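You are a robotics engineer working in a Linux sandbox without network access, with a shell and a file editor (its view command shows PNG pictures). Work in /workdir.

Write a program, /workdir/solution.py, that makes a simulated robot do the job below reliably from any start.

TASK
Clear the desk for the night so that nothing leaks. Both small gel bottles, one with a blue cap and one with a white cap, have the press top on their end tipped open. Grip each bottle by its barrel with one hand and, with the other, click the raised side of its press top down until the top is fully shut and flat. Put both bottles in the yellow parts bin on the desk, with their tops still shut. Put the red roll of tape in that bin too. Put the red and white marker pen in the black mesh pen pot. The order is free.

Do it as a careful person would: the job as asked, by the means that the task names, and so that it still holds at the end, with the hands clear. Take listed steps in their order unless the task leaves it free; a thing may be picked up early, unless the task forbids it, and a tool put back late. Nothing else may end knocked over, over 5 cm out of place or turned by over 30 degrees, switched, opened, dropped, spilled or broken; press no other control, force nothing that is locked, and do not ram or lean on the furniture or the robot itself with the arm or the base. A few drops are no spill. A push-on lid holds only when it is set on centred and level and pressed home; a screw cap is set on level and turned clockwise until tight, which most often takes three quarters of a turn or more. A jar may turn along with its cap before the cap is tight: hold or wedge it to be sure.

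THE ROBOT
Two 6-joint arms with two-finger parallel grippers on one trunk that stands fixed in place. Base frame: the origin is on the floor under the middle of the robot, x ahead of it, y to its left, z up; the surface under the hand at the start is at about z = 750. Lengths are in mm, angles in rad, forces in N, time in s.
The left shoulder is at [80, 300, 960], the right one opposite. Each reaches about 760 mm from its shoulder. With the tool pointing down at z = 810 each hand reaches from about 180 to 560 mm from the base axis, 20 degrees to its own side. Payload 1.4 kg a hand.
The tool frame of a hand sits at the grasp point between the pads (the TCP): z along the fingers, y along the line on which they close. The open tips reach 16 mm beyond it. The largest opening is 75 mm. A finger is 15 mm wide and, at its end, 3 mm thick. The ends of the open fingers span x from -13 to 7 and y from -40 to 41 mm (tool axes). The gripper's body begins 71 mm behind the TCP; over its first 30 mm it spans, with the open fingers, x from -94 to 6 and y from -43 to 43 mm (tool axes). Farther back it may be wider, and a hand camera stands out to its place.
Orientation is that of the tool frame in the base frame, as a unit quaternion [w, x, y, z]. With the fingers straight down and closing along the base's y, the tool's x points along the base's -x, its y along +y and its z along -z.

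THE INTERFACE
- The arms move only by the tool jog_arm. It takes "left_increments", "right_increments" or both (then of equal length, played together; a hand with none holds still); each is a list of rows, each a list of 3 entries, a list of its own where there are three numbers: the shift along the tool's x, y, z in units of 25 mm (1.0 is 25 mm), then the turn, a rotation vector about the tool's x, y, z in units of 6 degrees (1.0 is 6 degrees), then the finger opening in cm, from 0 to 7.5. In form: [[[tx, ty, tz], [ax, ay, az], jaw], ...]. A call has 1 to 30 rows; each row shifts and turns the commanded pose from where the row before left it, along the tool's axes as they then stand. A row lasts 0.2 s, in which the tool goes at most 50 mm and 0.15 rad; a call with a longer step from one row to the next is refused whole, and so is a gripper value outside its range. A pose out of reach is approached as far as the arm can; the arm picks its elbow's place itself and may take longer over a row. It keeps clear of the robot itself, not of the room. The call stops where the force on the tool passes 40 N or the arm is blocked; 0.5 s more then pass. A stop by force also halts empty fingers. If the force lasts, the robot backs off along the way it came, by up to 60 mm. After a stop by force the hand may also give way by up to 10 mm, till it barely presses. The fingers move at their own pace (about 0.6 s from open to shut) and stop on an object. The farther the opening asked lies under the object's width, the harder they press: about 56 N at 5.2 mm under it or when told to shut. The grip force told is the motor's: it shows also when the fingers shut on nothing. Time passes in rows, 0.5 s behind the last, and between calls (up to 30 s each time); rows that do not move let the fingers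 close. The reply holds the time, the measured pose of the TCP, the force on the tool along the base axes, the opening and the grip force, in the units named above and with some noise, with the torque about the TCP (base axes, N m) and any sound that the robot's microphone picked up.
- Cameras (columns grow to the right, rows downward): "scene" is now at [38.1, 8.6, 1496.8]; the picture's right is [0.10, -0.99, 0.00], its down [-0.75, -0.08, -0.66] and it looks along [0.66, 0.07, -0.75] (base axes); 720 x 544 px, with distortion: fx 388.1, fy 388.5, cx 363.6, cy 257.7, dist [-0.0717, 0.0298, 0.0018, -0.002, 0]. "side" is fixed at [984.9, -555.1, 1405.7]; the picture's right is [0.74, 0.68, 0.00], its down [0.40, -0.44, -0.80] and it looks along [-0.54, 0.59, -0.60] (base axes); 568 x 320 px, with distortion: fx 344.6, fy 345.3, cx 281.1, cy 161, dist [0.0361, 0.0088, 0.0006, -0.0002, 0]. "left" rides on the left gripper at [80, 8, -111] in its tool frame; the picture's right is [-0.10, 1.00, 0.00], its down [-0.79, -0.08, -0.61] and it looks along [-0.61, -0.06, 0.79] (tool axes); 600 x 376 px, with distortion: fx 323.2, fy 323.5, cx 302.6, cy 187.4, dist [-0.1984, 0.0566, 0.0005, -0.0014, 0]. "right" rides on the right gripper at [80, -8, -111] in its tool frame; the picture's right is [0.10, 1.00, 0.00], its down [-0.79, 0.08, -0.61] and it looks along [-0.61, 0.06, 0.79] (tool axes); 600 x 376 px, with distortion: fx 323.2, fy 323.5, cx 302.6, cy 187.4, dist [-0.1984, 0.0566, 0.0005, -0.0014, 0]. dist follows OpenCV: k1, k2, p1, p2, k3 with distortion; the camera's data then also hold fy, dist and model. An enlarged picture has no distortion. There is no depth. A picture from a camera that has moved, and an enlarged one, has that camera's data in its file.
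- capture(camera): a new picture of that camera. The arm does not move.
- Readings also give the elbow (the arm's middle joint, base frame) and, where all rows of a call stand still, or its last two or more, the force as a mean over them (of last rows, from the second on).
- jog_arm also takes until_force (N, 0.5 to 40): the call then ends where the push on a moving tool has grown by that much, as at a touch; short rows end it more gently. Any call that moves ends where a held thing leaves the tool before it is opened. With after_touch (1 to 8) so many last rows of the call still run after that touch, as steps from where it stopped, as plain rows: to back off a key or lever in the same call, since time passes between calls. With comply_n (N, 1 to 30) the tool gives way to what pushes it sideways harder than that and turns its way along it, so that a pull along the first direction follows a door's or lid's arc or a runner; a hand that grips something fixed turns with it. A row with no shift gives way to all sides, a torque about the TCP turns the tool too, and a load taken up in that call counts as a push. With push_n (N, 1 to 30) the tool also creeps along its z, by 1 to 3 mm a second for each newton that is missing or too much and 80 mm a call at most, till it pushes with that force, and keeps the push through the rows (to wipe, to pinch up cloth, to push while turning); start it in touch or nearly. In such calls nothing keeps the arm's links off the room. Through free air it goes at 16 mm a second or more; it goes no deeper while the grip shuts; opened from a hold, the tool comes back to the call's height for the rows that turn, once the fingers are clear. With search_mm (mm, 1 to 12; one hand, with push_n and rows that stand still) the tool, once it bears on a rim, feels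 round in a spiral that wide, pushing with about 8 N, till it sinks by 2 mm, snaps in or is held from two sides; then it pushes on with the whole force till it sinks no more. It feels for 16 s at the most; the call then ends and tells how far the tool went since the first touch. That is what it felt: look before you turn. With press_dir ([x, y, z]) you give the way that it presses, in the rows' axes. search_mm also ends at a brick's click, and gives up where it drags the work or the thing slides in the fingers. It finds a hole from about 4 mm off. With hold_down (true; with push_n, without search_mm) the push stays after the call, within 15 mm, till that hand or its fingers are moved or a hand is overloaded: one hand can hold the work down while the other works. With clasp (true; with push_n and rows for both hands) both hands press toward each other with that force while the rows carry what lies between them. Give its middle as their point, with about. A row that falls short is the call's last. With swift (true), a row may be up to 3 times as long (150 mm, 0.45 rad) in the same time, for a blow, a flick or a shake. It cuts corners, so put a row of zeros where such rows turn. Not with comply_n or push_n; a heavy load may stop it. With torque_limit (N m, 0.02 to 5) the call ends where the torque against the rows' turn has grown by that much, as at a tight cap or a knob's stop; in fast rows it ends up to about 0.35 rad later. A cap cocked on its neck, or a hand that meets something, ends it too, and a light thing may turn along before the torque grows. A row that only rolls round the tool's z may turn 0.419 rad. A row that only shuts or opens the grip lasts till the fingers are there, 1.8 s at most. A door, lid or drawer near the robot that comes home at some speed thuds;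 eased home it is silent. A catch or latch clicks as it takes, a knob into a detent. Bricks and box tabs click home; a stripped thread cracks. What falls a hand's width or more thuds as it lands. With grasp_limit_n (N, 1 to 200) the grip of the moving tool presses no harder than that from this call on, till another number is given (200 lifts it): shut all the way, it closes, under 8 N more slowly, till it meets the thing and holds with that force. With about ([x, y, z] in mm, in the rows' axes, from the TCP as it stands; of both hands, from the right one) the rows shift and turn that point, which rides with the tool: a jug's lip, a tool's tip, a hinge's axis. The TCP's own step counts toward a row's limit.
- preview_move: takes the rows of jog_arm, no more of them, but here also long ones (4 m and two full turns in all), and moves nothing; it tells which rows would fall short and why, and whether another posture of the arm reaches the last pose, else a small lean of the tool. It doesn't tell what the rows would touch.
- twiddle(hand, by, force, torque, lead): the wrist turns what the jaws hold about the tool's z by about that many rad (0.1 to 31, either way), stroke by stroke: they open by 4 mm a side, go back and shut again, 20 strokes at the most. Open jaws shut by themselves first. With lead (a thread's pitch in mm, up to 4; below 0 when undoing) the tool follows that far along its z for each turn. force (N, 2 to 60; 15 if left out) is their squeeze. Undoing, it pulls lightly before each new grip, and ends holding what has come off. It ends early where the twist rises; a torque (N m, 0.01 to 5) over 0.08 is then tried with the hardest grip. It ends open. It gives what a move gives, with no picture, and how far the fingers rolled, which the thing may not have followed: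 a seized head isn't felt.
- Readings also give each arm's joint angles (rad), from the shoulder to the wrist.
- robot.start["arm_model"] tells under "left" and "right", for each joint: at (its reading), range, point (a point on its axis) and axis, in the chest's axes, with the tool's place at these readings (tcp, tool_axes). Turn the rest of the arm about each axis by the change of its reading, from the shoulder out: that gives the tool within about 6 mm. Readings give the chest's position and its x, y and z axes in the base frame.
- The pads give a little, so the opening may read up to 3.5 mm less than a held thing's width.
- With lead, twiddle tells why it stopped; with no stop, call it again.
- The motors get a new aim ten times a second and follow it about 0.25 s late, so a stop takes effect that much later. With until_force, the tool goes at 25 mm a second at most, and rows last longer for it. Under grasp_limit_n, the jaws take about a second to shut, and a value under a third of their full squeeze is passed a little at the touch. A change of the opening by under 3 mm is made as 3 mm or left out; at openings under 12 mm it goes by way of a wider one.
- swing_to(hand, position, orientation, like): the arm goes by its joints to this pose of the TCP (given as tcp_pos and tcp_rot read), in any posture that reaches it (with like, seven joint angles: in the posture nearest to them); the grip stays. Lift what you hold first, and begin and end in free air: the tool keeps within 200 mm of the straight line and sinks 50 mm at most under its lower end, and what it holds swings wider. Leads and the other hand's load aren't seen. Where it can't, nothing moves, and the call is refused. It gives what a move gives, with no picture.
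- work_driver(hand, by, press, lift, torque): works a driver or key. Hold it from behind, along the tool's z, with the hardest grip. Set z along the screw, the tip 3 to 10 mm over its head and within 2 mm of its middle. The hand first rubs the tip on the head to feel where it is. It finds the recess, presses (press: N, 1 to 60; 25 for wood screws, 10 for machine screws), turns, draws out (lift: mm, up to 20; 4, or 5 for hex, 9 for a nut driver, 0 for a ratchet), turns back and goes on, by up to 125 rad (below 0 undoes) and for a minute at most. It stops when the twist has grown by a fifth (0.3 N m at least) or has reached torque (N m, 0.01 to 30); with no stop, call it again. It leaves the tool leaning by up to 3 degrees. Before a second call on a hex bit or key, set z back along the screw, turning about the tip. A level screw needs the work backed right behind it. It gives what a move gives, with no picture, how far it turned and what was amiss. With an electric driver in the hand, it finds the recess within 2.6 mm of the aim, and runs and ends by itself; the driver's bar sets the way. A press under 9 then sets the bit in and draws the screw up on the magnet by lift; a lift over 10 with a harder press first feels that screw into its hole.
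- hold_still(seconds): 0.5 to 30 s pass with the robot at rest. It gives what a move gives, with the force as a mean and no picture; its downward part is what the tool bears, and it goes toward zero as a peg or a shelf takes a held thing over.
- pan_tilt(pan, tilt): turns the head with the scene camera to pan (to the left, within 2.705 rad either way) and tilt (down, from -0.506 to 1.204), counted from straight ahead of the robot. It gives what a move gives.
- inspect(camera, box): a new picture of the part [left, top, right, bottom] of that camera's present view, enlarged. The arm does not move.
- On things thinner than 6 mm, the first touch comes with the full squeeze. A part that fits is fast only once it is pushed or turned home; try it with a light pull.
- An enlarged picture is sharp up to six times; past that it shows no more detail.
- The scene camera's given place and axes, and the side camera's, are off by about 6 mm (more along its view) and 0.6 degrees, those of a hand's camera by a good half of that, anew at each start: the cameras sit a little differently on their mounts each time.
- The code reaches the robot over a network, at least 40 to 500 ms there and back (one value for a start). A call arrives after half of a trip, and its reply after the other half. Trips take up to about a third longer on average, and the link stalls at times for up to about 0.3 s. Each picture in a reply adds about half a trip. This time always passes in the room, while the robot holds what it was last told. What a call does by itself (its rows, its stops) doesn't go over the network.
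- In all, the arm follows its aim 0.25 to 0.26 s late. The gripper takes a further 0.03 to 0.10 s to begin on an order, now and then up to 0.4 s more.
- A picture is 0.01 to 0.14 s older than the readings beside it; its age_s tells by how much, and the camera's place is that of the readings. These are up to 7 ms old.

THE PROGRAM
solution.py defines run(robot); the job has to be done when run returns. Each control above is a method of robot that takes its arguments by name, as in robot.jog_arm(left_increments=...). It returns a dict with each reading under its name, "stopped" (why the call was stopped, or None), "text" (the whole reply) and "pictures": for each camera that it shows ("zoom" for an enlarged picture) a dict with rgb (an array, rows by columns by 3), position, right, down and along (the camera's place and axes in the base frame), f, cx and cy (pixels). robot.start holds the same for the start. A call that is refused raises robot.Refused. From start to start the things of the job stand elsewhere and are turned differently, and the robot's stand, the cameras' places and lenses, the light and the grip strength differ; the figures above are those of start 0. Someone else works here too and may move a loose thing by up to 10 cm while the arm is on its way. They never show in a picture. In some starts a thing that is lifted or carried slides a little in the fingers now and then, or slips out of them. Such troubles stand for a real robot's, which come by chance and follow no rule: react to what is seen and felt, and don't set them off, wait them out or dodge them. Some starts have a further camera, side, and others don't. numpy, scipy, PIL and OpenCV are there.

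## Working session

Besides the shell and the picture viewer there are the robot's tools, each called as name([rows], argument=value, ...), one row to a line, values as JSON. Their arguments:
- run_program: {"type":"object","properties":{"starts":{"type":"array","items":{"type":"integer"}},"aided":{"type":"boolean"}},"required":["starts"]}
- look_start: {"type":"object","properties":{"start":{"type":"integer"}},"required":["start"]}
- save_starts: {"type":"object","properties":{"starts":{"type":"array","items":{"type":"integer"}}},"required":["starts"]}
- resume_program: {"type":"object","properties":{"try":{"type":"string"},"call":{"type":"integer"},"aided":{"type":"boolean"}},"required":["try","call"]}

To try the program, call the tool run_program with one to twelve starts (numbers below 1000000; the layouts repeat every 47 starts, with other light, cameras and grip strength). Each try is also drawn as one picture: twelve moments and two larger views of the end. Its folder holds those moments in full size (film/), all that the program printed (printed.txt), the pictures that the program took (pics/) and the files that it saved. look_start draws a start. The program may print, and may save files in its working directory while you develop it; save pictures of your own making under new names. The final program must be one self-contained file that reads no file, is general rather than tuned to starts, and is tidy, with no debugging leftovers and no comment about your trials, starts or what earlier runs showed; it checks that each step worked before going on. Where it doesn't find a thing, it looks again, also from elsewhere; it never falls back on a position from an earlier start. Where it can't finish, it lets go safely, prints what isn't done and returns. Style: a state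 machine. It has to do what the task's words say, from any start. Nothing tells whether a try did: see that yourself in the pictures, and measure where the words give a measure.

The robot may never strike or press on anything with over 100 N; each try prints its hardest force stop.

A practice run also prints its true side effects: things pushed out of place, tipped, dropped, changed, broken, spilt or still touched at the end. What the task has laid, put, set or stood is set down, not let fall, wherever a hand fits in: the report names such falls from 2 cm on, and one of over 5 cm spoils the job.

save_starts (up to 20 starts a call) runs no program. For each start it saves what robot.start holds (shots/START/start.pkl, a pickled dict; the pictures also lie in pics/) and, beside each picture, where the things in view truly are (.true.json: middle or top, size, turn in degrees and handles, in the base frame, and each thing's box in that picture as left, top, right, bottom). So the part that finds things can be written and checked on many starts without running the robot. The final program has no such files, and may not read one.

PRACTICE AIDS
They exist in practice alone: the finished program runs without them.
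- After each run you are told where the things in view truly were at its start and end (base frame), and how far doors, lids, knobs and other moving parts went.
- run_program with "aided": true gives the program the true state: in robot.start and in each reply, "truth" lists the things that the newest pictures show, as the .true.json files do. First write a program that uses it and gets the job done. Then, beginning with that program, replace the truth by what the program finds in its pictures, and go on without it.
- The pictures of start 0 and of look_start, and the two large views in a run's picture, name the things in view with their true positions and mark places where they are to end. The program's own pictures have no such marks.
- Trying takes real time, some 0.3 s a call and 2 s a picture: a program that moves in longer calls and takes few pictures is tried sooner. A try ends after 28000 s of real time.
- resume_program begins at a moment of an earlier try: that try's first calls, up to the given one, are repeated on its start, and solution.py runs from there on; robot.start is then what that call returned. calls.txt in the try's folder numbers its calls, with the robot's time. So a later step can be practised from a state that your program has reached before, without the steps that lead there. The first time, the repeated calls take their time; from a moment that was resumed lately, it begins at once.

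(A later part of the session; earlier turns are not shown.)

```bash
cd /workdir && cat src/f_plan.py
```

```text
# ----------------------------------------------------------------- planning

IMPOSSIBLE = 1000.0
APPROACH = 55.0
PRESS_LEVER = 6.0

# A way to hold a thing: the opening before the grip and after it, the squeeze, and the width while it is held.
Hold = namedtuple("Hold", "name open free squeeze least most")
BY_CAP = Hold("cap", 48.0, 38.0, 20.0, 19.0, 27.0)
BY_FACES = Hold("barrel", 48.0, 48.0, 12.0, 20.0, 28.0)
BY_FLANKS = Hold("flanks", 60.0, 52.0, 20.0, 31.0, 42.0)
BY_WALL = Hold("wall", 40.0, 35.0, 25.0, 10.0, 19.0)
ACROSS = Hold("across", 75.0, 75.0, 20.0, 55.0, 66.0)
BY_SHAFT = Hold("shaft", 42.0, 36.0, 25.0, 13.0, 22.0)
BY_RIM = {"bin": Hold("rim", 44.0, 30.0, 50.0, 0.8, 16.0), "pot": Hold("rim", 30.0, 20.0, 20.0, 0.5, 9.0)}

# A pick and place: the tool at and before the grip, at and above the release, and the thing at rest.
Move = namedtuple("Move", "arm thing hold cost take before spot put above rest")
# A slide over the desk: the tool at and before the pinch, and the tool and the container on the way.
Slide = namedtuple("Slide", "arm thing hold cost take before hand track")
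# A place to shut a bottle: the holding tool at and before the grip, the bottle's pose, the pressing tool's axes.
Station = namedtuple("Station", "arm thing hold cost take before stand turn")


def holds_for(thing):
    if thing.held:
        return [thing.hold]
    return {"bottle": [BY_CAP, BY_FLANKS][:1 + abs(thing.tip)], "tape": [BY_WALL, ACROSS], "marker": [BY_SHAFT]}[thing.kind]


def park_pose(arm):
    return frame([380, 400 * SIDE[arm.side], 1060], pointing(0.26 * SIDE[arm.side], 0.61))


def search(cost, bounds, rng, first=12000, rounds=7, brood=10, hints=()):
    """Random search that closes in on the cheapest parameters; returns them and their cost."""
    low, high = np.array(bounds, float).T
    trials = rng.uniform(low, high, (first, len(low)))
    trials[:1 + len(hints)] = np.clip([(low + high) / 2, *hints], low, high)
    costs = cost(trials)
    for i in range(rounds):
        best = np.argsort(costs)[:20]
        parents = np.repeat(trials[best], brood, 0)
        change = rng.normal(size=parents.shape) * (rng.random(parents.shape) < 0.5)
        children = np.clip(parents + change * (high - low) * 0.13 * 0.78 ** i, low, high)
        trials, costs = np.vstack([trials[best], children]), np.r_[costs[best], cost(children)]
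    best = costs.argmin()
    return trials[best:best + 1], float(costs[best])


def barrier(lack, slope):
    """No cost while nothing is lacking, else prohibitive and growing."""
    return np.where(lack > 0, IMPOSSIBLE + slope * lack, 0.0)


def staged(cheap, dear, most=350):
    """Add a slow cost to the best candidates of a quick one; the rest count as impossible."""
    chosen = np.argsort(cheap)[:most]
    chosen = chosen[cheap[chosen] < IMPOSSIBLE]
    total = cheap + 4 * IMPOSSIBLE
    if len(chosen):
        total[chosen] = cheap[chosen] + dear(chosen)
    return total


def way_out(pose, upward, length, count):
    """Poses on a straight line away from tool poses, between backward (0) and upward (1)."""
    way = unit(upward[:, None] * UP - (1 - upward[:, None]) * pose[:, :3, 2])
    along = np.linspace(0, 1, count)[:, None] * (way * np.reshape(length(way), (-1, 1)))[:, None]
    return shifted(pose[:, None], along)


def lowest(pose, balls):
    return (pose[..., 2, :3] @ balls[:, :3].T - balls[:, 3]).min(-1) + pose[..., 2, 3]


def tilt_of(pose):
    return np.arccos(np.clip(pose[..., 2, 2], -1, 1))


class Planner:
    """Finds poses and paths that keep the joints in range and the arms off everything."""

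    def __init__(self, world):
        self.world = world
        self.rng = np.random.default_rng(0)
        self.found = defaultdict(list)

    def search_again(self, task, cost, bounds, *effort):
        """A search that also tries what was found for the same kind of task before."""
        x, price = search(cost, bounds, self.rng, *effort, hints=self.found[task][-12:])
        self.found[task].append(x[0])
        return x, price

    @staticmethod
    def joint_cost(arm, q):
        """Cost of sequences of postures (..., steps, 6) for coming near a joint's end."""
        room = arm.room(q).min(-1)
        return barrier(-room, 500) + 120 * np.maximum(0.2 - room, 0)

    def gaps(self, balls, skip=(), near=(), other=None):
        """Clearances of ball sets (..., n, 4): desk, trunk, the other arm if given, things, clutter."""
        shape, flat = balls.shape[:-1], balls.reshape(-1, 4)
        low = np.flatnonzero(flat[:, 2] - flat[:, 3] < DESK + 170)
        some = flat[low]
        bottom = some[:, 2] - some[:, 3]

        def least(chosen, distance):
            full = np.full(len(flat), ROOMY)
            full[chosen] = np.minimum(distance, ROOMY)
            return full.reshape(shape).min(-1)

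        gaps = [least(low, 2 * (bottom - DESK) + 12), least(slice(None), trunk_gap(flat))]
        if other:
            theirs = other.balls(other.q, other.width)
            close = np.flatnonzero(((flat[:, :3] > theirs[:, :3].min(0) - 130)
                                    & (flat[:, :3] < theirs[:, :3].max(0) + 130)).all(1))
            between = (cdist(flat[close, :3], theirs[:, :3]) - theirs[:, 3]).min(1) - flat[close, 3]
            gaps.append(least(close, between - 14))
        for thing in self.world.standing():
            if thing not in skip:
                distance = distance_to(thing.kind, thing.pose, some)
                gaps.append(least(low, distance + 6 * (thing in near)))
        gaps.append(least(low, np.maximum(self.world.clutter[map_cells(some)] - some[:, 3],
                                          bottom - DESK - CLUTTER_HEIGHT)))
        return np.stack(gaps, -1)

    @staticmethod
    def crowding(gaps, need=6.0):
        """Cost of clearances (..., steps, obstacles); clutter is only guessed, so it forbids nothing."""
        tight = ((ROOMY - np.maximum(gaps, 0)) / 6) ** 2
        return (barrier(need - gaps[..., :-1].min((-1, -2)), 10) + tight.max(-2).sum(-1) + tight.mean(-2).sum(-1)
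                + 8 * np.clip(5 - gaps[..., -1].min(-1), 0, 25))

    @staticmethod
    def body(arm, q, jaw, thing=None, grip=None):
        """Balls of an arm and of the thing that it holds, whose pose in the tool frame is grip."""
        if thing is None:
            return arm.balls(q, jaw)
        held = arm.pose_at(q) @ (thing.grip if grip is None else grip)
        return np.concatenate([arm.balls(q, jaw), moved_balls(held, BALLS[thing.kind])], -2)

    # ---- free paths

    def path(self, arm, goal):
        """A joint path to the goal posture through two points on the way."""
        start, load, jaw = arm.q, arm.load, max(arm.width, arm.jaw)
        travel = np.linalg.norm(np.diff(arm.balls(np.linspace(start, goal, 6), jaw)[..., :3], axis=0), axis=-1)
        count = int(np.clip(travel.sum(0).max() / 75, 2, 12))

        def postures(x):
            corners = np.linspace(start, goal, 4) + np.pad(x.reshape(-1, 2, 6), ((0, 0), (1, 1), (0, 0)))
            part = np.arange(1, count + 1)[:, None] / count
            return (corners[:, :-1, None] + np.diff(corners, axis=1)[:, :, None] * part).reshape(len(x), -1, 6)

        def cost(x):
            q = postures(x)
            ends = min(arm.room(np.array([start, goal])).min(), 0)
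            cheap = barrier(ends - 0.005 - arm.room(q).min(-1), 500) + 6 * (x * x).sum(1) ** 0.5
            if load and load.kind == "bottle":
                tilts = tilt_of(arm.pose_at(q) @ load.grip)
                cheap += 150 * np.maximum(tilts.max(1) - np.maximum(tilts[:, 0], tilts[:, -1]) - 0.2, 0)

            def dear(i):
                gaps = self.gaps(self.body(arm, q[i], jaw, load), other=arm.other)
                return self.crowding(np.minimum(gaps + relief, ROOMY), 8.0) + 3 * np.mean(
                    ((ROOMY - np.minimum(gaps, ROOMY)) / 6) ** 2, 1).sum(-1)
            return staged(cheap, dear, 60)

        end_gaps = self.gaps(self.body(arm, np.array([start, goal]), jaw, load), other=arm.other)
        steps = np.arange(1, 3 * count + 1)[:, None]
        relief = np.maximum(np.maximum(ROOMY - end_gaps[0], 0) * 0.5 ** (steps - 1),
                            np.maximum(ROOMY - end_gaps[1], 0) * 0.5 ** (3 * count - steps))
        best = np.zeros((1, 12))
        price = cost(best)[0]
        spread = np.tile([0.25, 0.55, 0.55, 0.55, 0.35, 0.4], 2)
        for scale in (0.5, 1.0, 1.5):
            if price < (12 if scale == 0.5 else 150):
                break
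            x, new_price = search(cost, np.outer(spread * scale, [-1, 1]), self.rng, 120, 5, 3)
            if new_price < price:
                best, price = x, new_price
        if price >= IMPOSSIBLE:
            raise Trouble(f"no free path for the {arm.side} arm")
        return postures(best)[0]

    def escape(self, arm):
        """A pose a short, straight way up and away from whatever a hand is near."""
        def poses(x):
            way = unit(np.c_[x[:, :2], np.ones(len(x))])
            return shifted(arm.pose, way[:, None] * np.linspace(10, 60, 6)[:, None])

        def cost(x):
            q = arm.joints_for(poses(x))
            gaps = self.gaps(self.body(arm, q, arm.width, arm.load), other=arm.other)[..., :-1]
            return ((np.maximum(15 - gaps, 0) ** 2).sum((1, 2)) + 5 * (x * x).sum(1)
                    + barrier(-0.03 - arm.room(q).min(1), 500))
        return poses(search(cost, [(-1.5, 1.5)] * 2, self.rng, 150, 2, 3)[0])[0, -1]

    def aside(self, arm):
        """A posture high at the arm's own side, in which its load leans about as it does now."""
        def postures(x):
            turn = spin("z", x[:, 3]) @ arm.pose[:3, :3] @ spin("y", x[:, 4])
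            return arm.joints_for(frame(park_pose(arm)[:3, 3] + x[:, :3], turn))[:, None]

        def cost(x):
            q = postures(x)
            cheap = self.joint_cost(arm, q) + np.linalg.norm(x * [1, 1, 1, 60, 400], axis=1) / 10
            return staged(cheap, lambda i: self.crowding(self.gaps(self.body(arm, q[i], arm.width, arm.load))), 100)

        bounds = [(-60, 160), (-90, 90), (-120, 20), (-3.3, 3.3), (-0.7, 0.7)]
        return postures(search(cost, bounds, self.rng, 3000, 4)[0])[0, 0]

    def fits(self, move):
        """Whether a held thing can be taken straight from above to the release pose of a corrected move."""
        arm, way = move.arm, move.above[:3, 3] - move.put[:3, 3]
        q = arm.joints_for(shifted(move.put, np.linspace(0, 1, 9)[:, None] * way))
        gaps = self.gaps(self.body(arm, q, move.hold.free, move.thing))
        return arm.room(q).min() > -0.025 and gaps[:, :-1].min() > 3

    # ---- grips

    @staticmethod
    def grips(thing, hold, x):
        """Tool poses that grip a thing, and their cost, from four numbers between -1 and 1."""
        a, b, c, d = x.T
        if thing.kind == "tape":
            pitch = 0.38 + 0.38 * b
            turn = pointing(3.3 * a, pitch)
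            rim = thing.pose[:3, 3] + 9.5 * UP + 23.5 * (hold is BY_WALL) * np.sign(c)[:, None] * turn[:, :, 1]
            at_rim = np.c_[np.interp(pitch, [0, 0.35, 0.75], [-4.9, -2.4, -1.0]), 0 * pitch,
                           np.interp(pitch, [0, 0.35], [2.0, 4.5])]
            pose = frame(rim - (turn @ at_rim[..., None])[..., 0], turn)
            cost = 12 * pitch ** 2 + 40 * (hold is ACROSS)
        elif thing.kind == "bottle" and not thing.tip:
            pitch = 0.4 + 0.95 * b
            height = 35 + 16 * np.cos(pitch) + 7 * np.abs(np.sin(pitch))
            pose, cost = thing.pose @ frame(height[:, None] * UP, pointing(3.3 * a, pitch)), 6 * pitch ** 2
        else:
            if thing.kind == "marker":
                axis = thing.pose[:3, 0] * np.where(d > 0, 1, -1)[:, None]
                along = 16 + 32 * np.abs(d)
                pitch, cost = 0.3 + 0.7 * b, 0.3 * np.abs(along - 36)
            else:
                axis = thing.pose[:3, 2] * np.ones((len(x), 1))
                along = 45 + 0 * d if hold is BY_CAP else -8 + 20 * d
                pitch, cost = 1.0 * b, 0 * d
            lean = 0.2 * a
            heading = np.arctan2(-axis[:, 1], -axis[:, 0])
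            turn = spin("z", heading) @ spin("x", lean) @ pointing(0 * a, pitch, np.pi * (c > 0))
            pose = frame(thing.pose[:3, 3] + axis * along[:, None] - turn @ [0, 0, 6.0], turn)
            cost = cost + 10 * pitch ** 2 + 900 * lean ** 2
        fingers = hand_balls("left", hold.open)[:30]
        rise = np.maximum(DESK + 1 - lowest(pose, fingers), 0)
        return shifted(pose, rise[:, None] * UP), cost + barrier(rise - 6, 10)

    def move(self, arm, thing, hold, spot, effort=1, ignore=()):
        """Plan to take a thing, unless it is held already, to a spot."""
        shape = BALLS[thing.kind]

        def build(x):
            if thing.held:
                take, cost = np.repeat((thing.pose @ inverse(thing.grip))[None], len(x), 0), 0.0
            else:
                take, cost = self.grips(thing, hold, x[:, :4])
            grip = inverse(take) @ thing.pose
            rest, rest_cost = spot.poses(thing, x[:, 6:], grip)
            depth = np.maximum(spot.rim + 14 - lowest(rest, shape), 35)
            come = way_out(take, 0.6 * x[:, 4], lambda way: APPROACH, 3)
            leave = way_out(rest @ inverse(grip), x[:, 5], lambda way: depth / np.maximum(way[:, 2], 0.65), 9)
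            return come, leave, grip, rest, cost + rest_cost

        def cost(x):
            come, leave, grip, _, cheap = build(x)
            q_come = arm.joints_for(np.concatenate([come, shifted(come[:, :1], 30 * UP)], 1))
            q_leave = arm.joints_for(leave)
            cheap = cheap + self.joint_cost(arm, q_leave) + (0 if thing.held else self.joint_cost(arm, q_come))
            cheap += barrier(spot.rim + 10 - lowest(leave[:, -1] @ grip, shape), 10)

            def dear(i):
                total = self.crowding(self.gaps(self.body(arm, q_leave[i], hold.free, thing, grip[i, None]), [thing]))
                if not thing.held:
                    total += self.crowding(self.gaps(arm.balls(q_come[i, :3], hold.open), ignore, [thing]))
                    as_read = arm_balls(arm.side, q_come[i, 0] - arm.offsets, hold.open)
                    total += barrier(3 - trunk_gap(as_read.reshape(-1, 4)).reshape(len(i), -1).min(1), 10)
                return total
            return staged(cheap, dear)

        bounds = [(-1, 1)] * 4 + [(0, 1), (0.2, 1)] + spot.bounds(thing)
        x, price = self.search_again((arm, hold, type(spot)), cost, bounds, 12000 * effort, 6 + 2 * effort, 10 * effort)
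        come, leave, _, rest, _ = build(x)
        return Move(arm, thing, hold, price, come[0, 0], come[0, -1], spot, leave[0, 0], leave[0, -1], rest[0])

    def slide(self, arm, thing, wish, ignore=()):
        """Plan to pinch the rim of a container and slide it to where wish(poses) is least.

        A wall that is pinched askew swings into line with the fingers as they close.
        """
        hold, part = BY_RIM[thing.kind], np.linspace(0, 1, 7)[:, None]
        skip = [thing, *ignore, *(other for other in self.world.standing() if other.inside is thing)]

        def build(x):
            if thing.kind == "bin":
                back = np.abs(x[:, 0]) < 0.33
                rim = np.where(back[:, None], np.c_[42 * x[:, 1], 111 + 0 * back],
                               np.c_[71 * np.sign(x[:, 0]), 88 * x[:, 1]])
                heading = np.where(back, 0, np.pi / 2) + np.pi * (x[:, 2] > 0)
                askew = np.sign(x[:, 11]) * np.maximum(np.abs(x[:, 11]) - 0.4, 0) * ~back
                cost = 12.0 * back + 150 * np.abs(askew)
            else:
                rim = 39 * np.c_[np.cos(3.3 * x[:, 0]), np.sin(3.3 * x[:, 0])]
                heading, askew, cost = 3.3 * x[:, 0] + np.pi / 2 + np.pi * (x[:, 2] > 0), 0 * x[:, 0], 0.0
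            height = REST_HEIGHT[thing.kind] - 20 + 16 * np.cos(x[:, 3]) + 7 * np.sin(x[:, 3])
            pinch = frame(np.c_[rim, height], pointing(heading, x[:, 3]))
            take = thing.pose @ frame(pinch[:, :3, 3], pointing(heading + askew, x[:, 3]))
            lined_up = take @ inverse(pinch)
            start = np.c_[lined_up[:, :2, 3], askew + yaw_of(thing.pose)]
            end = x[:, 5:8] + [*thing.pose[:2, 3], yaw_of(thing.pose)]
            steps = start[:, None] + (end - start)[:, None] * part + 4 * part * (1 - part) * x[:, None, 8:11]
            track = resting(thing.kind, steps[..., 2], steps)
            cost = cost + np.linalg.norm(np.diff(steps * [1, 1, 90], axis=1), axis=-1).sum(1) / 8
            return way_out(take, x[:, 4], lambda way: 45, 3), track, pinch, cost

        def cost(x):
            come, track, pinch, cheap = build(x)
            hand = track @ pinch[:, None]
            leave = shifted(hand[:, -1:], (come[:, -1, :3, 3] - come[:, 0, :3, 3])[:, None])
            q = arm.joints_for(np.concatenate([come, hand, leave], 1))
            cheap = cheap + self.joint_cost(arm, q) + wish(track[:, -1])

            def dear(i):
                total = self.crowding(self.gaps(arm.balls(q[i, :3], hold.open), ignore, [thing]))
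                total += self.crowding(self.gaps(arm.balls(q[i, 3:], hold.open), skip))
                total += self.crowding((self.gaps(moved_balls(track[i], BALLS[thing.kind]), skip) + relief)[..., 1:])
                return total + self.world.off_desk(thing.kind, track[i]).max(1)
            return staged(cheap, dear, 200)

        relief = np.maximum(8 - self.gaps(moved_balls(thing.pose, BALLS[thing.kind]), skip), 0)
        bounds = [(-1, 1)] * 3 + [(0.2, 1.3), (0.4, 1), (-260, 260), (-260, 260), (-1.2, 1.2),
                                  (-70, 70), (-70, 70), (-0.4, 0.4), (-1.1, 1.1)]
        x, price = self.search_again((arm, thing), cost, bounds, 40000, 12)
        come, track, pinch, _ = build(x)
        return Slide(arm, thing, hold, price, come[0, 0], come[0, -1], track[0] @ pinch[0], track[0])

    def viewpoint(self, arm, target, wish):
        """Plan a posture high over the things from which the hand's camera sees a point."""
        def build(x):
            axes = pointing(x[:, 0], np.pi / 2 - x[:, 1], x[:, 2])
            camera = frame(target - axes[:, :, 2] * x[:, 3:4], axes @ spin("x", -x[:, 4]))
            return camera, arm.joints_for(camera @ inverse(arm.mount))

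        def cost(x):
            camera, q = build(x)
            cheap = self.joint_cost(arm, q[:, None]) + wish(camera, q) + x[:, 3] / 12

            def dear(i):
                balls = arm.balls(q[i, None], WIDEST_JAW)
                low = (balls[:, 0, :, 2] - balls[:, 0, :, 3]).min(1)
                return self.crowding(self.gaps(balls, other=arm.other), 25.0) + barrier(DESK + 150 - low, 5)
            return staged(cheap, dear, 200)

        x, price = search(cost, [(-3.3, 3.3), (0.5, 1.45), (-3.3, 3.3), (260, 460), (0.05, 0.3)], self.rng, 8000, 5)
        if price >= IMPOSSIBLE:
            raise Trouble(f"the {arm.side} hand has no way to look there")
        return build(x)[1][0]

    def station(self, holder, bottle, wish=None):
        """Plan a barrel grip and a press, where the bottle stands or, given a wish, on a new place."""
        presser = holder.other

        def build(x):
            stand = resting("bottle", x[:, 9], x[:, 7:10]) if wish else np.repeat(bottle.pose[None], len(x), 0)
            take = stand @ frame(x[:, 2:3] * UP, pointing(np.pi * (x[:, 0] > 0), x[:, 1], np.pi))
            turn = pointing(yaw_of(take @ frame(rotation=spin("y", -np.pi / 2))) + np.pi + x[:, 3], x[:, 4], x[:, 5])
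            return stand, way_out(take, 0.5 * x[:, 6], lambda way: APPROACH, 3), self.press_pose(stand, turn)

        def cost(x):
            stand, come, press = build(x)
            q_hold = holder.joints_for(come)
            q_press = presser.joints_for(shifted(press[:, None], np.outer([-8, 10, 45], UP)))
            cheap = self.joint_cost(holder, q_hold) + self.joint_cost(presser, q_press) + 8 * x[:, 4] ** 2
            if wish:
                cheap += wish(stand) + self.world.off_desk("bottle", stand)

            def dear(i):
                pressing = presser.balls(q_press[i], 0)
                total = self.crowding(self.gaps(holder.balls(q_hold[i], BY_FACES.open), [bottle]))
                total += self.crowding(self.gaps(pressing, [bottle]))
                total += self.crowding(self.gaps(moved_balls(stand[i, None], BALLS["bottle"]), [bottle])[..., 1:], 12.0)
                lack = (np.array([14, 24, 24]) - gap_between(pressing, holder.balls(q_hold[i, :1], 25))).max(1)
                return total + barrier(lack, 10) + 3 * np.maximum(lack + 12, 0)
            return staged(cheap, dear, 200)

        bounds = [(-1, 1), (0.65, 1.0), (0, 17), (-1.3, 1.3), (0.3, 1.0), (-3.6, 3.6), (0, 1),
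                  (300, 640), (-230, 260), (-3.3, 3.3)]
        x, price = self.search_again(holder, cost, bounds, 60000 if wish else 6000, 9)
        stand, come, press = build(x)
        return Station(holder, bottle, BY_FACES, price, come[0, 0], come[0, -1], stand[0], press[0, :3, :3])

    @staticmethod
    def press_pose(stand, turn, lever=PRESS_LEVER):
        """The tool pose whose shut fingertips touch the raised side of a top that lies flat."""
        corners = FINGERTIP @ np.swapaxes(turn, -1, -2)
        height = corners[..., 2:] - corners[..., 2:].min(-2, keepdims=True)
        weight = np.exp(-height / 1.5)
        tip = (corners * weight).sum(-2) / weight.sum(-2)
        tip[..., 2] = corners[..., 2].min(-1)
        return frame(carry(stand, np.array([[0, lever, CAP_TOP]]))[..., 0, :] - tip, turn)


class InBin:
    """Anywhere on the floor of the bin; flat things may be let go aslant, no higher than most_fall."""

    def __init__(self, container, most_fall):
        self.container, self.most_fall, self.rim = container, most_fall, DESK + 125

    def bounds(self, thing):
        return [(-50, 50), (-95, 95), (-3.3, 3.3), (-0.7, 0.7), (-0.7, 0.7), (0, self.most_fall), (-1, 1)]

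    def poses(self, thing, x, grip):
        tip = thing.tip * (x[:, 6] > 0)
        flat = (tip != 0) | (thing.kind == "tape")
        rest = resting(thing.kind, x[:, 2], carry(self.container.pose, x[:, :3] * [1, 1, 0]), tip, CONTAINER_FLOOR)
        pose = frame(rest[:, :3, 3], spin("x", x[:, 3] * flat) @ spin("y", x[:, 4] * flat) @ rest[:, :3, :3])
        fall = (CONTAINER_FLOOR + x[:, 5] - lowest(pose, BALLS[thing.kind])) * flat
        return shifted(pose, fall[:, None] * UP), 4 * fall + barrier(fall - self.most_fall - 0.5, 10)


class InPot:
    """Standing on the floor of the pot, with the end far from the fingers down."""

    def __init__(self, container):
        self.container, self.rim = container, DESK + 98

    def bounds(self, thing):
        return [(-14, 14), (-14, 14), (-3.3, 3.3), (-0.3, 0.3), (-0.3, 0.3)]

    def poses(self, thing, x, grip):
        up_end = np.sign(inverse(grip)[:, 0, 3])
        turn = spin("x", x[:, 3]) @ spin("y", x[:, 4]) @ spin("z", x[:, 2]) @ spin("y", -up_end * np.pi / 2)
        pose = frame(self.container.pose[:3, 3] + np.c_[x[:, :2], 0 * x[:, 0]], turn)
        pose[:, 2, 3] += CONTAINER_FLOOR + 2 - lowest(pose, BALLS[thing.kind])
        return pose, 60 * (x[:, 3] ** 2 + x[:, 4] ** 2)


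class OnDesk:
    """Resting on a free part of the desk; wish(poses) prices the places."""

    def __init__(self, world, wish, around=(480, 50, 0, 0), spread=(260, 330, 3.3, 1)):
        self.world, self.wish, self.container, self.rim = world, wish, None, DESK
        self.around, self.spread = np.array(around, float), np.array(spread, float)

    def bounds(self, thing):
        return list(zip(self.around - self.spread, self.around + self.spread))

    def poses(self, thing, x, grip):
        tip = thing.tip * (x[:, 3] > 0)
        pose = resting(thing.kind, x[:, 2], x[:, :3], tip)
        return pose, self.wish(pose) + self.world.off_desk(thing.kind, pose) + 150 * np.abs(tip)
```

```bash
cd /workdir && cat src/g_job.py
```

```text
# ------------------------------------------------------------ what to do next

GOOD_ENOUGH = 170.0
LEAST_FALL, MOST_FALL = 12.0, 38.0
MIDDLE = np.array([440.0, 0.0])


def cheapest(plans):
    """The cheapest of the plans, or None if none is possible."""
    return min((plan for plan in plans if plan and plan.cost < IMPOSSIBLE), key=lambda plan: plan.cost, default=None)


def distance_from(point, poses):
    return np.linalg.norm(poses[..., :2, 3] - point[:2], axis=-1)


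def displacement(pose, poses):
    """How far poses are shifted and turned from a pose on the desk."""
    return distance_from(pose[:2, 3], poses), np.abs(wrap(yaw_of(poses) - yaw_of(pose)))


def overreach(side, flat, poses):
    """By how much poses of the bin are too far for an arm to set a flat or an upright thing on its floor."""
    far = distance_from(shoulder(side), poses)
    askew = np.arccos(np.clip(((poses[..., :2, 3] - shoulder(side)[:2]) * poses[..., :2, 1]).sum(-1) / far, -1, 1))
    return far - np.interp(askew, [0.5, 1.05, 1.5], [660, 620, 585] if flat else [715, 690, 670])


def astray(container):
    shift, turn = displacement(container.home, container.pose)
    return shift > 40 or turn > 0.44


class Strategy:
    """Chooses the next Move, Slide or Station from the state of things."""

    def __init__(self, world, planner):
        self.world, self.planner, self.arms = world, planner, list(world.arms.values())
        self.tape, self.marker, self.pot, self.bin = (world.things[name] for name in ("tape", "marker", "pot", "bin"))
        self.bottles = [world.things["blue bottle"], world.things["white bottle"]]
        self.most_fall = LEAST_FALL

    def goal(self, thing):
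        """The container that a thing is ready to go into, if any."""
        if thing.is_container or (thing.kind == "bottle" and not thing.shut):
            return None
        return self.pot if thing is self.marker else self.bin

    def stowed(self, thing):
        return thing.inside is not None and thing.inside is self.goal(thing)

    def left_to_do(self):
        tasks = [f"shut the {bottle.name}" for bottle in self.bottles if not bottle.shut]
        tasks += [f"put the {thing.name} away" for thing in (*self.bottles, self.tape, self.marker)
                  if not self.stowed(thing)]
        return tasks + [f"put the {box.name} back" for box in (self.bin, self.pot)
                        if box.pose is not None and astray(box)]

    def next_plan(self):
        return next(filter(None, self.options()), None)

    def options(self):
        """Plans for the open tasks, most urgent first; None where a task can't be done just now."""
        for arm in self.arms:
            if arm.load:
                yield self.placing(arm)
                return
        known = [thing for thing in self.world.standing() if not self.stowed(thing)]
        bottles = sorted((bottle for bottle in self.bottles if bottle in known),
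                         key=lambda bottle: (not bottle.shut, distance_from(MIDDLE, bottle.pose)))
        if self.bin in known and self.tape in known:
            yield self.stowing(self.tape)
        for bottle in bottles:
            if not bottle.shut:
                plan = self.shutting(bottle)
                if not (plan and plan.cost < GOOD_ENOUGH) and self.bin in known and astray(self.bin):
                    yield self.putting_back(self.bin)
                yield plan
            elif self.bin in known:
                yield self.stowing(bottle)
        if self.bin in known and astray(self.bin):
            yield self.putting_back(self.bin)
        if self.pot in known and astray(self.pot):
            yield self.putting_back(self.pot)
        if self.marker in known and self.pot in known:
            yield self.stowing(self.marker)

    def spot_for(self, thing, extra_fall=0.0):
        return InPot(self.pot) if thing is self.marker else InBin(self.bin, self.most_fall + extra_fall)

    def moving(self, thing, spot, ignore=()):
        """The best move of a thing to a spot; further holds are tried only if the usual one is poor."""
        best = None
        for hold in holds_for(thing):
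            if not (best and best.cost < GOOD_ENOUGH / 2):
                best = cheapest([best, *(self.planner.move(arm, thing, hold, spot, ignore=ignore) for arm in self.arms)])
        return best

    def placing(self, arm):
        """Where a thing that is in the hand can go: into its container, or else onto the desk."""
        thing, goal = arm.load, self.goal(arm.load)
        spots = [self.spot_for(thing, 6.0)] if goal and goal.pose is not None else []
        moves = (self.planner.move(arm, thing, thing.hold, spot, 2) for spot in [*spots, self.handy(thing, arm.side)])
        return next((move for move in moves if move.cost < IMPOSSIBLE), None)

    def loose(self, but):
        """The things that could be moved out of the way, the handiest first."""
        return [thing for thing in (self.marker, self.tape, *self.bottles, self.pot)
                if thing.pose is not None and not thing.inside and thing is not but]

    def stowing(self, thing):
        """Into the container at once, by way of the middle of the desk, or after fetching the bin."""
        spot = self.spot_for(thing)
        direct = self.moving(thing, spot)
        if direct and direct.cost < GOOD_ENOUGH:
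            return direct
        side = min(SIDE, key=lambda side: distance_from(shoulder(side), spot.container.pose))
        first = self.moving(thing, self.handy(thing, side))
        if not (direct or first):
            return self.freeing(thing)
        if thing.tip:
            return direct or first
        best = cheapest([direct, first and thing.handled < 6 and self.relayed(first, spot)])
        if spot.container is self.bin and self.bin.handled < 6 and not (best and best.cost < GOOD_ENOUGH + 50):
            return self.fetching_bin(thing) or best
        return best

    def handy(self, thing, side):
        """The middle of the desk, where both arms reach, and this one easily."""
        def wish(poses):
            way = unit(poses[:, :2, 3] - shoulder(side)[:2])
            across = (way * poses[:, :2, 1]).sum(1) * (thing.kind == "marker")
            cap_away = (way * poses[:, :2, 2]).sum(1)
            return 0.3 * distance_from(MIDDLE + [0, 70 * SIDE[side]], poses) + 40 * across ** 2 + 40 * cap_away
        return OnDesk(self.world, wish)

    def relayed(self, first, spot):
        """A first move, priced by the move to the spot that could follow it."""
        thing = first.thing
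        pose, thing.pose = thing.pose, first.rest
        second = self.moving(thing, spot)
        thing.pose = pose
        return second and first._replace(cost=second.cost + 50)

    def freeing(self, thing):
        """Clear away what keeps the hands from gripping a thing."""
        for other in self.loose(thing):
            near = distance_from(thing.pose[:2, 3], other.pose) < 250
            move = near and self.moving(thing, self.handy(thing, "left"), [other])
            if move:
                hand = moved_balls(np.array([move.take, move.before]), hand_balls(move.arm.side, move.hold.open))
                return self.clearing(other, [hand])
        return None

    def fetching_bin(self, thing):
        """Slide the bin nearer, to where the thing can be set on its floor."""
        def too_far(poses):
            return np.array([overreach(side, thing is self.tape, poses) for side in SIDE])

        now = too_far(self.bin.pose).min()
        relay = np.array([[np.clip(distance_from(shoulder(side), thing.pose) - 540, 0, 60) / 2] for side in SIDE])
        for allowed in sorted({min(12, now - 30), min(75, now - 30)}):
            def wish(poses):
                far = too_far(poses)
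                return barrier(far.min(0) - allowed, 5) + (1.5 * np.maximum(far - min(0, now - 55), 0) + relay).min(0)

            plan = self.sliding(self.bin, wish)
            if plan:
                return plan
        return None

    def putting_back(self, container):
        def wish(poses):
            shift, turn = displacement(container.home, poses)
            return 3 * shift + 250 * turn + barrier(np.maximum(shift - 32, 100 * (turn - 0.37)), 10)
        return self.sliding(container, wish)

    def sliding(self, container, wish):
        """Slide a container, or first clear away what blocks it."""
        def slide(arms, ignore):
            return cheapest(self.planner.slide(arm, container, wish, ignore) for arm in arms)

        others = self.loose(container)
        plan = slide(self.arms, [])
        unblocked = not plan and slide(self.arms, others)
        for blockers in [*combinations(others, 1), *combinations(others, 2)] if unblocked else []:
            later = slide([unblocked.arm], blockers)
            plan = later and self.clearing(blockers[0], [
                moved_balls(later.track, BALLS[container.kind]),
                moved_balls(later.hand, hand_balls(later.arm.side, later.hold.open))])
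            if plan:
                break
        return plan

    def clearing(self, thing, swept):
        """Get a thing out of the way of these sets of balls."""
        if thing.handled >= 4:
            return None
        swept = np.concatenate([balls.reshape(-1, 4) for balls in swept])
        swept = cKDTree(swept[swept[:, 2] < DESK + 2 * REST_HEIGHT[thing.kind] + 40, :2])

        def wish(poses):
            room = swept.query(poses[:, :2, 3])[0] - np.abs(corners_of(thing.kind)[:, :2]).max()
            return barrier(28 - room, 5) + 0.1 * distance_from(thing.pose[:2, 3], poses)

        if thing is self.pot:
            return cheapest(self.planner.slide(arm, thing, wish) for arm in self.arms)
        away = self.moving(thing, InPot(self.pot)) if thing is self.marker and self.pot.pose is not None else None
        return away or self.moving(thing, OnDesk(self.world, wish))

    def shutting(self, bottle):
        """Hold and press where the bottle stands, or first take it to where both hands can."""
        stay = None if bottle.tip or bottle.inside else cheapest(self.planner.station(arm, bottle) for arm in self.arms)
        if stay and (stay.cost < GOOD_ENOUGH or bottle.handled >= 3):
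            return stay
        if bottle.handled >= 8:
            return None
        stations = [self.planner.station(arm, bottle, lambda poses: 0.05 * distance_from(bottle.pose[:2, 3], poses))
                    for arm in self.arms]
        moves = []
        for station in stations:
            if station.cost < (stay.cost - 50 if stay else IMPOSSIBLE):
                spot = OnDesk(self.world, lambda poses: 0, [*station.stand[:2, 3], yaw_of(station.stand), 0], 0)
                move = self.moving(bottle, spot)
                moves.append(move and move._replace(cost=move.cost + station.cost))
        plan = cheapest(moves) or stay
        if plan is None and cheapest(stations):
            plan = self.moving(bottle, self.handy(bottle, cheapest(stations).arm.side)) or self.freeing(bottle)
        return plan
```

```bash
cd /workdir && cat src/h_run.py
```

```text
# ------------------------------------------------------------ state machine

HEAD = {"pan": 0.15, "tilt": 0.95}
DESK_QUARTERS = np.array([[450, -170, DESK], [450, 220, DESK], [680, -160, DESK], [680, 200, DESK]])
SURE_OF_LABELS = 0.22
MOST_SEARCHES, MOST_TROUBLES, MOST_STEPS = 3, 16, 60


class Job:
    """The states of the job; each does one step, checks it and returns the next state."""

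    def __init__(self, robot):
        self.robot, self.world = robot, World(robot)
        self.arms, self.things = list(self.world.arms.values()), list(self.world.things.values())
        self.planner = Planner(self.world)
        self.strategy = Strategy(self.world, self.planner)
        self.plan = self.scene = None
        self.steps = self.dead_ends = 0

    # ---- seeing

    def picture(self, camera, points=None):
        """A view from a camera, enlarged round the points if they are given."""
        if points is None:
            return self.world.view(self.robot.capture(camera=camera)["pictures"][camera], camera)
        whole = self.scene if camera == "scene" else self.world.hand_view(self.world.arms[camera])
        pixels = np.clip(whole.project(points), 0, whole.size)
        half = whole.size * np.clip((np.ptp(pixels, axis=0) / whole.size).max(), 1 / 6, 1) / 2
        middle = np.clip((pixels.min(0) + pixels.max(0)) / 2, half, whole.size - half)
        box = np.r_[middle - half, middle + half].astype(int).tolist()
        return self.world.view(self.robot.inspect(camera=camera, box=box)["pictures"]["zoom"], camera)

    def close_up(self, camera, thing, margin):
        margin += 100 * (thing.kind == "bin")
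        return self.picture(camera, thing.pose[:3, 3] + block(*[(-margin, margin)] * 2, (-45, 60)))

    def overview(self):
        return self.picture("scene", block((190, 860), (-450, 450), (DESK, DESK + 60)))

    def all_in_place(self, view, wanted=None):
        """Learn from a view; the head takes a closer look at whatever is missed, or wanted and hidden."""
        self.world.observe(view)
        unseen = {thing: thing.missed for thing in self.world.on_desk()
                  if thing.missed or (thing is wanted and not thing.seen)}
        for thing, missed in unseen.items():
            self.world.observe(self.close_up("scene", thing, 150))
            if thing is wanted and missed and not thing.seen:
                thing.missed_at.append(thing.pose[:3, 3])
                thing.doubted = thing.misses(thing.pose) <= 2
            thing.doubted |= thing.missed
        return not any(thing.doubted for thing in self.things)

    def trace(self, thing):
        """Find a thing again that seems to have moved."""
        before = thing.pose
        view = self.close_up("scene", thing, 160)
        self.world.observe(view)
        if self.world.find(view, thing, before[:3, 3], 135):
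            if thing.is_container and not thing.touched:
                thing.home = thing.pose @ inverse(before) @ thing.home
        elif not (thing.seen and thing.is_container):
            self.world.lose(thing)

    def find_missing(self, view, centre, radius):
        for thing in sorted(self.missing(), key=lambda thing: -WIDTH[thing.kind]):
            if self.world.find(view, thing, centre, radius) and thing.home is None:
                thing.home = thing.pose

    def missing(self):
        return [thing for thing in self.things if thing.pose is None and not thing.inside]

    def unread(self):
        return [bottle for bottle in self.strategy.bottles if bottle.pose is not None and not bottle.tip
                and not bottle.shut and bottle.readings < 5 and bottle.certainty() < SURE_OF_LABELS]

    # ---- moving

    def travel(self, arm, pose):
        arm.follow(self.planner.path(arm, arm.joints_for(pose)))

    def park(self, arm):
        if arm.load:
            arm.follow(self.planner.path(arm, self.planner.aside(arm)))
        elif arm.miss(park_pose(arm)) > 40:
            self.travel(arm, park_pose(arm))

    def look_from(self, arm, point, wish=lambda cameras, q: 80 * cameras[:, 2, 2]):
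        """Take the open hand to where its camera sees a point, from above unless wish says otherwise."""
        q = self.planner.viewpoint(arm, point, wish)
        arm.jaw = WIDEST_JAW
        arm.follow(self.planner.path(arm, q))

    def nearest_arms(self, point):
        return sorted(self.arms, key=lambda arm: np.linalg.norm(shoulder(arm.side) - point))

    def check_hold(self):
        arm, hold = self.plan.arm, self.plan.hold
        if not hold.least < arm.width < hold.most:
            raise Trouble(f"the {arm.side} hand does not hold the {self.plan.thing.name}")

    # ---- states: getting to know the desk

    def survey(self):
        first_views = [self.world.view(self.robot.start["pictures"][arm.side], arm.side) for arm in self.arms]
        self.robot.pan_tilt(**HEAD)
        self.scene = self.picture("scene")
        for arm in self.arms:
            arm.relax()
            arm.follow(arm.joints_for(np.array([shifted(arm.pose, 35 * UP), park_pose(arm)])))
        self.find_missing(self.overview(), *WORK_AREA)
        for first in first_views:
            self.world.observe(first, fingers=True)
        return self.calibrate

    def calibrate(self):
        """Let each hand look at the things from a few sides, which shows how its joints are off."""
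        for arm in self.arms:
            postures = [arm.first_read]
            for _ in range(2):
                places = np.array([thing.pose[:3, 3] for thing in self.world.standing()] + [[*MIDDLE, DESK]])
                weights = np.exp(-np.linalg.norm(places - shoulder(arm.side), axis=1) / 150)

                def wish(cameras, q):
                    x, y, z = np.moveaxis(carry(inverse(cameras), places), -1, 0)
                    framed = (np.abs(x) < 0.7 * z) & (y > -0.45 * z) & (y < -0.02 * z)
                    sameness = sum(np.exp(-(((q - other) / 0.8) ** 2).sum(1) / 2) for other in postures)
                    return 60 * sameness - 25 * np.minimum((framed * 350 / np.maximum(z, 300)).sum(1), 3.5)

                self.look_from(arm, np.average(places, 0, weights), wish)
                postures.append(arm.q)
                view = self.picture(arm.side)
                self.world.observe(view, fingers=True)
                self.find_missing(view, *WORK_AREA)
            self.park(arm)
        return self.review

    def review(self):
        """With both hands out of the way, see whether all is still where it is thought to be."""
        for arm in self.arms:
            self.park(arm)
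        view = self.overview()
        self.all_in_place(view)
        for thing in self.things:
            if thing.doubted and thing in self.world.standing():
                self.trace(thing)
            thing.doubted = thing.touched = False
        if not any(thing.handled for thing in self.things):
            self.world.settle(view)
        return self.choose

    def search(self):
        """Look for missing things with the head, then with the hands from over the bin and the desk."""
        for thing in self.missing():
            thing.searches += 1
        for place in DESK_QUARTERS:
            if self.missing():
                view = self.picture("scene", place + block((-150, 150), (-220, 220), (0, 90)))
                self.world.observe(view)
                self.find_missing(view, place, 240)
        boxes = [thing for thing in self.world.standing() if thing.is_container]
        for box, place in [*((box, box.pose[:3, 3]) for box in boxes), *((None, place) for place in DESK_QUARTERS)]:
            if self.missing():
                arm = self.nearest_arms(place)[0]
                self.look_from(arm, place)
                view = self.picture(arm.side)
                self.world.observe(view)
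                self.find_missing(view, place, 280)
                for thing in self.missing():
                    if box and box is self.strategy.goal(thing) and self.world.glimpse(view, thing, box):
                        thing.inside = box
                self.park(arm)
        return self.review

    def read_labels(self):
        """Look at a bottle from the side; its back label marks the raised side of the top."""
        bottle = self.unread()[0]
        bottle.readings += 1
        if bottle.readings == 1:
            return self.choose if self.all_in_place(self.close_up("scene", bottle, 40)) else self.review
        barrel = bottle.pose[:3, 3] + np.outer([-25, 0], UP)
        arm = self.nearest_arms(barrel[1])[bottle.readings == 4]

        def wish(cameras, q):
            way = unit(cameras[:, :3, 3] - barrel[1])
            hidden = np.mean([self.world.hidden(bottle, np.tile(point, (len(q), 1)), way) for point in barrel], 0)
            again = sum(np.exp(4 * (way @ other - 1)) for other in bottle.read_from)
            return 200 * hidden + 60 * again - 90 * np.abs(way @ bottle.pose[:3, 1]) + 60 * way[:, 2]

        self.look_from(arm, barrel[1], wish)
        view = self.close_up(arm.side, bottle, 60)
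        bottle.read_from.append(unit(view.pose[:3, 3] - barrel[1]))
        self.all_in_place(view, bottle)
        return self.review

    # ---- states: choosing

    def choose(self):
        self.plan = None
        self.steps += 1
        if self.steps > MOST_STEPS or not self.strategy.left_to_do():
            return self.finish
        if not any(arm.load for arm in self.arms):
            if any(thing.searches < MOST_SEARCHES for thing in self.missing()):
                return self.search
            if self.unread():
                return self.read_labels
        self.plan = self.strategy.next_plan()
        if self.plan:
            self.dead_ends = 0
            return self.transport if self.plan.thing.held else self.approach
        self.dead_ends += 1
        self.strategy.most_fall = min(self.strategy.most_fall + 12, MOST_FALL)
        return self.choose if self.dead_ends < 3 else self.finish

    # ---- states: taking hold

    def approach(self):
        """Bring the hand close, and correct the grip by what its camera sees."""
        plan, thing, arm = self.plan, self.plan.thing, self.plan.arm
        planned = thing.pose
        arm.jaw = plan.hold.open
        self.travel(arm, plan.before)
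        if not self.all_in_place(self.picture(arm.side), thing):
            return self.review
        shift, turn = displacement(planned, thing.pose)
        if shift > 15 or turn > (0.4 if isinstance(plan, Station) else np.inf if thing.is_round else 0.2):
            return self.review
        change = frame(thing.pose[:3, 3] - planned[:3, 3]) if thing.is_round else thing.pose @ inverse(planned)
        self.plan = plan._replace(take=change @ plan.take, before=change @ plan.before)
        return self.grip

    def grip(self):
        plan, thing, arm = self.plan, self.plan.thing, self.plan.arm
        arm.glide(plan.before)
        arm.glide(shifted(plan.take, 26 * unit(plan.before[:3, 3] - plan.take[:3, 3])), 2.0)
        thing.touched = True
        self.world.put(thing, thing.pose, 2.0, 0.02)
        if arm.glide(plan.take, 1.8, 10, free=False) > 8:
            self.world.doubt_arm(arm, 3 * ARM_DRIFT)
            raise Trouble(f"the {arm.side} hand did not get to the {thing.name}")
        arm.fingers(0, plan.hold.squeeze)
        if arm.width < plan.hold.least:
            thing.missed_at.append(thing.pose[:3, 3])
        self.check_hold()
        thing.missed_at = []
        if isinstance(plan, Station):
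            return self.press
        thing.handled += 1
        if isinstance(plan, Slide):
            return self.slide
        arm.load, thing.held, thing.inside = thing, True, None
        thing.hold, thing.grip = plan.hold, inverse(arm.pose) @ thing.pose
        thing.grip[1, 3] = (inverse(plan.take) @ thing.pose)[1, 3]
        arm.glide(shifted(arm.pose, 28 * UP), stride=16, free=False)
        return self.transport

    # ---- states: carrying and sliding

    def transport(self):
        """Carry the thing to above its spot, and correct the spot by what the hand's camera sees."""
        plan, thing, arm, container = self.plan, self.plan.thing, self.plan.arm, self.plan.spot.container
        self.check_hold()
        self.travel(arm, plan.above)
        self.check_hold()
        planned = container and container.pose
        if not self.all_in_place(self.picture(arm.side), container):
            return self.review
        rest = container.pose @ inverse(planned) @ plan.rest if container else plan.rest
        put = rest @ inverse(thing.grip)
        self.plan = plan._replace(rest=rest, put=put, above=put @ inverse(plan.put) @ plan.above)
        return self.set_down if self.planner.fits(self.plan) else self.choose

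    def set_down(self):
        plan, thing, arm, container = self.plan, self.plan.thing, self.plan.arm, self.plan.spot.container
        if container:
            container.touched = True
        arm.glide(plan.above, 2.5)
        arm.glide(shifted(plan.put, 14 * unit(plan.above[:3, 3] - plan.put[:3, 3])), 2.5)
        self.check_hold()
        arm.glide(shifted(plan.put, -1.5 * UP), 4.0, 9, free=False)
        rest = arm.pose @ thing.grip
        arm.fingers(plan.hold.free)
        arm.load = None
        self.world.set_down(thing, rest, container)
        arm.glide(shifted(arm.pose, 24 * unit(plan.above[:3, 3] - plan.put[:3, 3])), stride=13, free=False)
        arm.glide(plan.above, stride=40)
        return self.confirm

    def confirm(self):
        """See that the thing has stayed where it was put."""
        thing, container = self.plan.thing, self.plan.spot.container

        def shows(view):
            self.world.observe(view)
            return thing.seen or bool(container and self.world.glimpse(view, thing, container))

        if not shows(self.picture(self.plan.arm.side)):
            self.park(self.plan.arm)
            if not shows(self.close_up("scene", thing, 100)):
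                self.world.lose(thing)
        return self.review

    def slide(self):
        plan, thing, arm = self.plan, self.plan.thing, self.plan.arm
        grip = inverse(plan.hand[0]) @ plan.track[0]
        try:
            arm.follow(arm.line(plan.hand[1:], 12))
            arm.glide(plan.hand[-1], 4.0, free=False)
            self.check_hold()
        finally:
            pose = arm.pose @ grip
            self.world.put(thing, resting(thing.kind, yaw_of(pose), pose[:3, 3]), 8.0, 0.08)
        arm.relax()
        arm.fingers(plan.hold.free)
        arm.glide(shifted(arm.pose, plan.before[:3, 3] - plan.take[:3, 3]), stride=16, free=False)
        return self.review

    # ---- states: shutting a bottle

    def press(self):
        """One hand holds the barrel, which has turned into line with its fingers; the other clicks the top."""
        plan, bottle, holder, presser = self.plan, self.plan.thing, self.plan.arm, self.plan.arm.other
        across = unit(holder.pose[:3, 1] * [1, 1, 0])
        across *= np.sign(across @ bottle.pose[:3, 1])
        centre = bottle.pose[:3, 3] + across * (across @ (holder.pose[:3, 3] - bottle.pose[:3, 3]))
        self.world.put(bottle, frame(centre, np.stack([np.cross(across, UP), across, UP], 1)), 2.0, 0.02)
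        bottle.votes -= np.abs(np.sin(YAWS))

        def over(height, lever=PRESS_LEVER):
            return shifted(self.planner.press_pose(bottle.pose, plan.turn, lever), height * UP)

        presser.jaw, clicks = 0.0, presser.clicks
        self.travel(presser, over(45))
        for lever in (PRESS_LEVER, PRESS_LEVER + 1.5, PRESS_LEVER - 1.5):
            presser.glide(over(24))
            self.world.observe(self.close_up(presser.side, bottle, 50))
            presser.glide(over(18, lever), 1.5)
            presser.glide(over(10, lever), 1.0)
            presser.glide(over(4, lever), 1.5, free=False)
            self.check_hold()
            presser.press_until_click()
            bottle.shut = presser.clicks > clicks
            if bottle.shut:
                return self.let_go
        bottle.votes, bottle.readings = 0 * bottle.votes, 1
        raise Trouble(f"the top of the {bottle.name} did not click")

    def let_go(self):
        holder, presser = self.plan.arm, self.plan.arm.other
        presser.glide(shifted(presser.pose, 40 * UP), stride=21, free=False)
        self.park(presser)
        holder.fingers(self.plan.hold.free)
        holder.glide(self.plan.before, stride=16, free=False)
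        return self.review

    # ---- states: trouble and the end

    def back_off(self):
        """Open each hand that carries nothing, and take both away from what they are near."""
        for arm in sorted(self.arms, key=lambda arm: -arm.pose[2, 3]):
            thing = arm.load
            if thing and not thing.hold.least < arm.width < thing.hold.most:
                arm.load = None
                self.world.lose(thing)
            if arm.pose[2, 3] < DESK + 160:
                arm.relax()
                if not arm.load:
                    arm.fingers(max(arm.jaw, arm.width + 16))
                arm.glide(self.planner.escape(arm), stride=16, free=False)
            self.park(arm)

    def recover(self):
        """Start over from what is seen."""
        self.back_off()
        if self.plan and not self.plan.thing.inside:
            self.plan.thing.doubted = True
        self.plan = None
        return self.review if self.scene else self.survey

    def finish(self):
        """Set down what is still held, clear the hands, and tell what is not done."""
        with suppress(Trouble, self.robot.Refused):
            self.back_off()
            for arm in [arm for arm in self.arms if arm.load]:
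                anywhere = OnDesk(self.world, lambda poses: 0.1 * distance_from(MIDDLE, poses))
                self.plan = self.planner.move(arm, arm.load, arm.load.hold, anywhere, 3)
                self.travel(arm, self.plan.above)
                self.set_down()
                self.park(arm)
        for task in self.strategy.left_to_do():
            print("not done:", task)


def run(robot):
    job = Job(robot)
    state, troubles = job.survey, 0
    while state:
        try:
            state = state()
        except (Trouble, robot.Refused) as trouble:
            print("trouble:", trouble)
            troubles += 1
            state = job.recover if troubles < MOST_TROUBLES else job.finish
```

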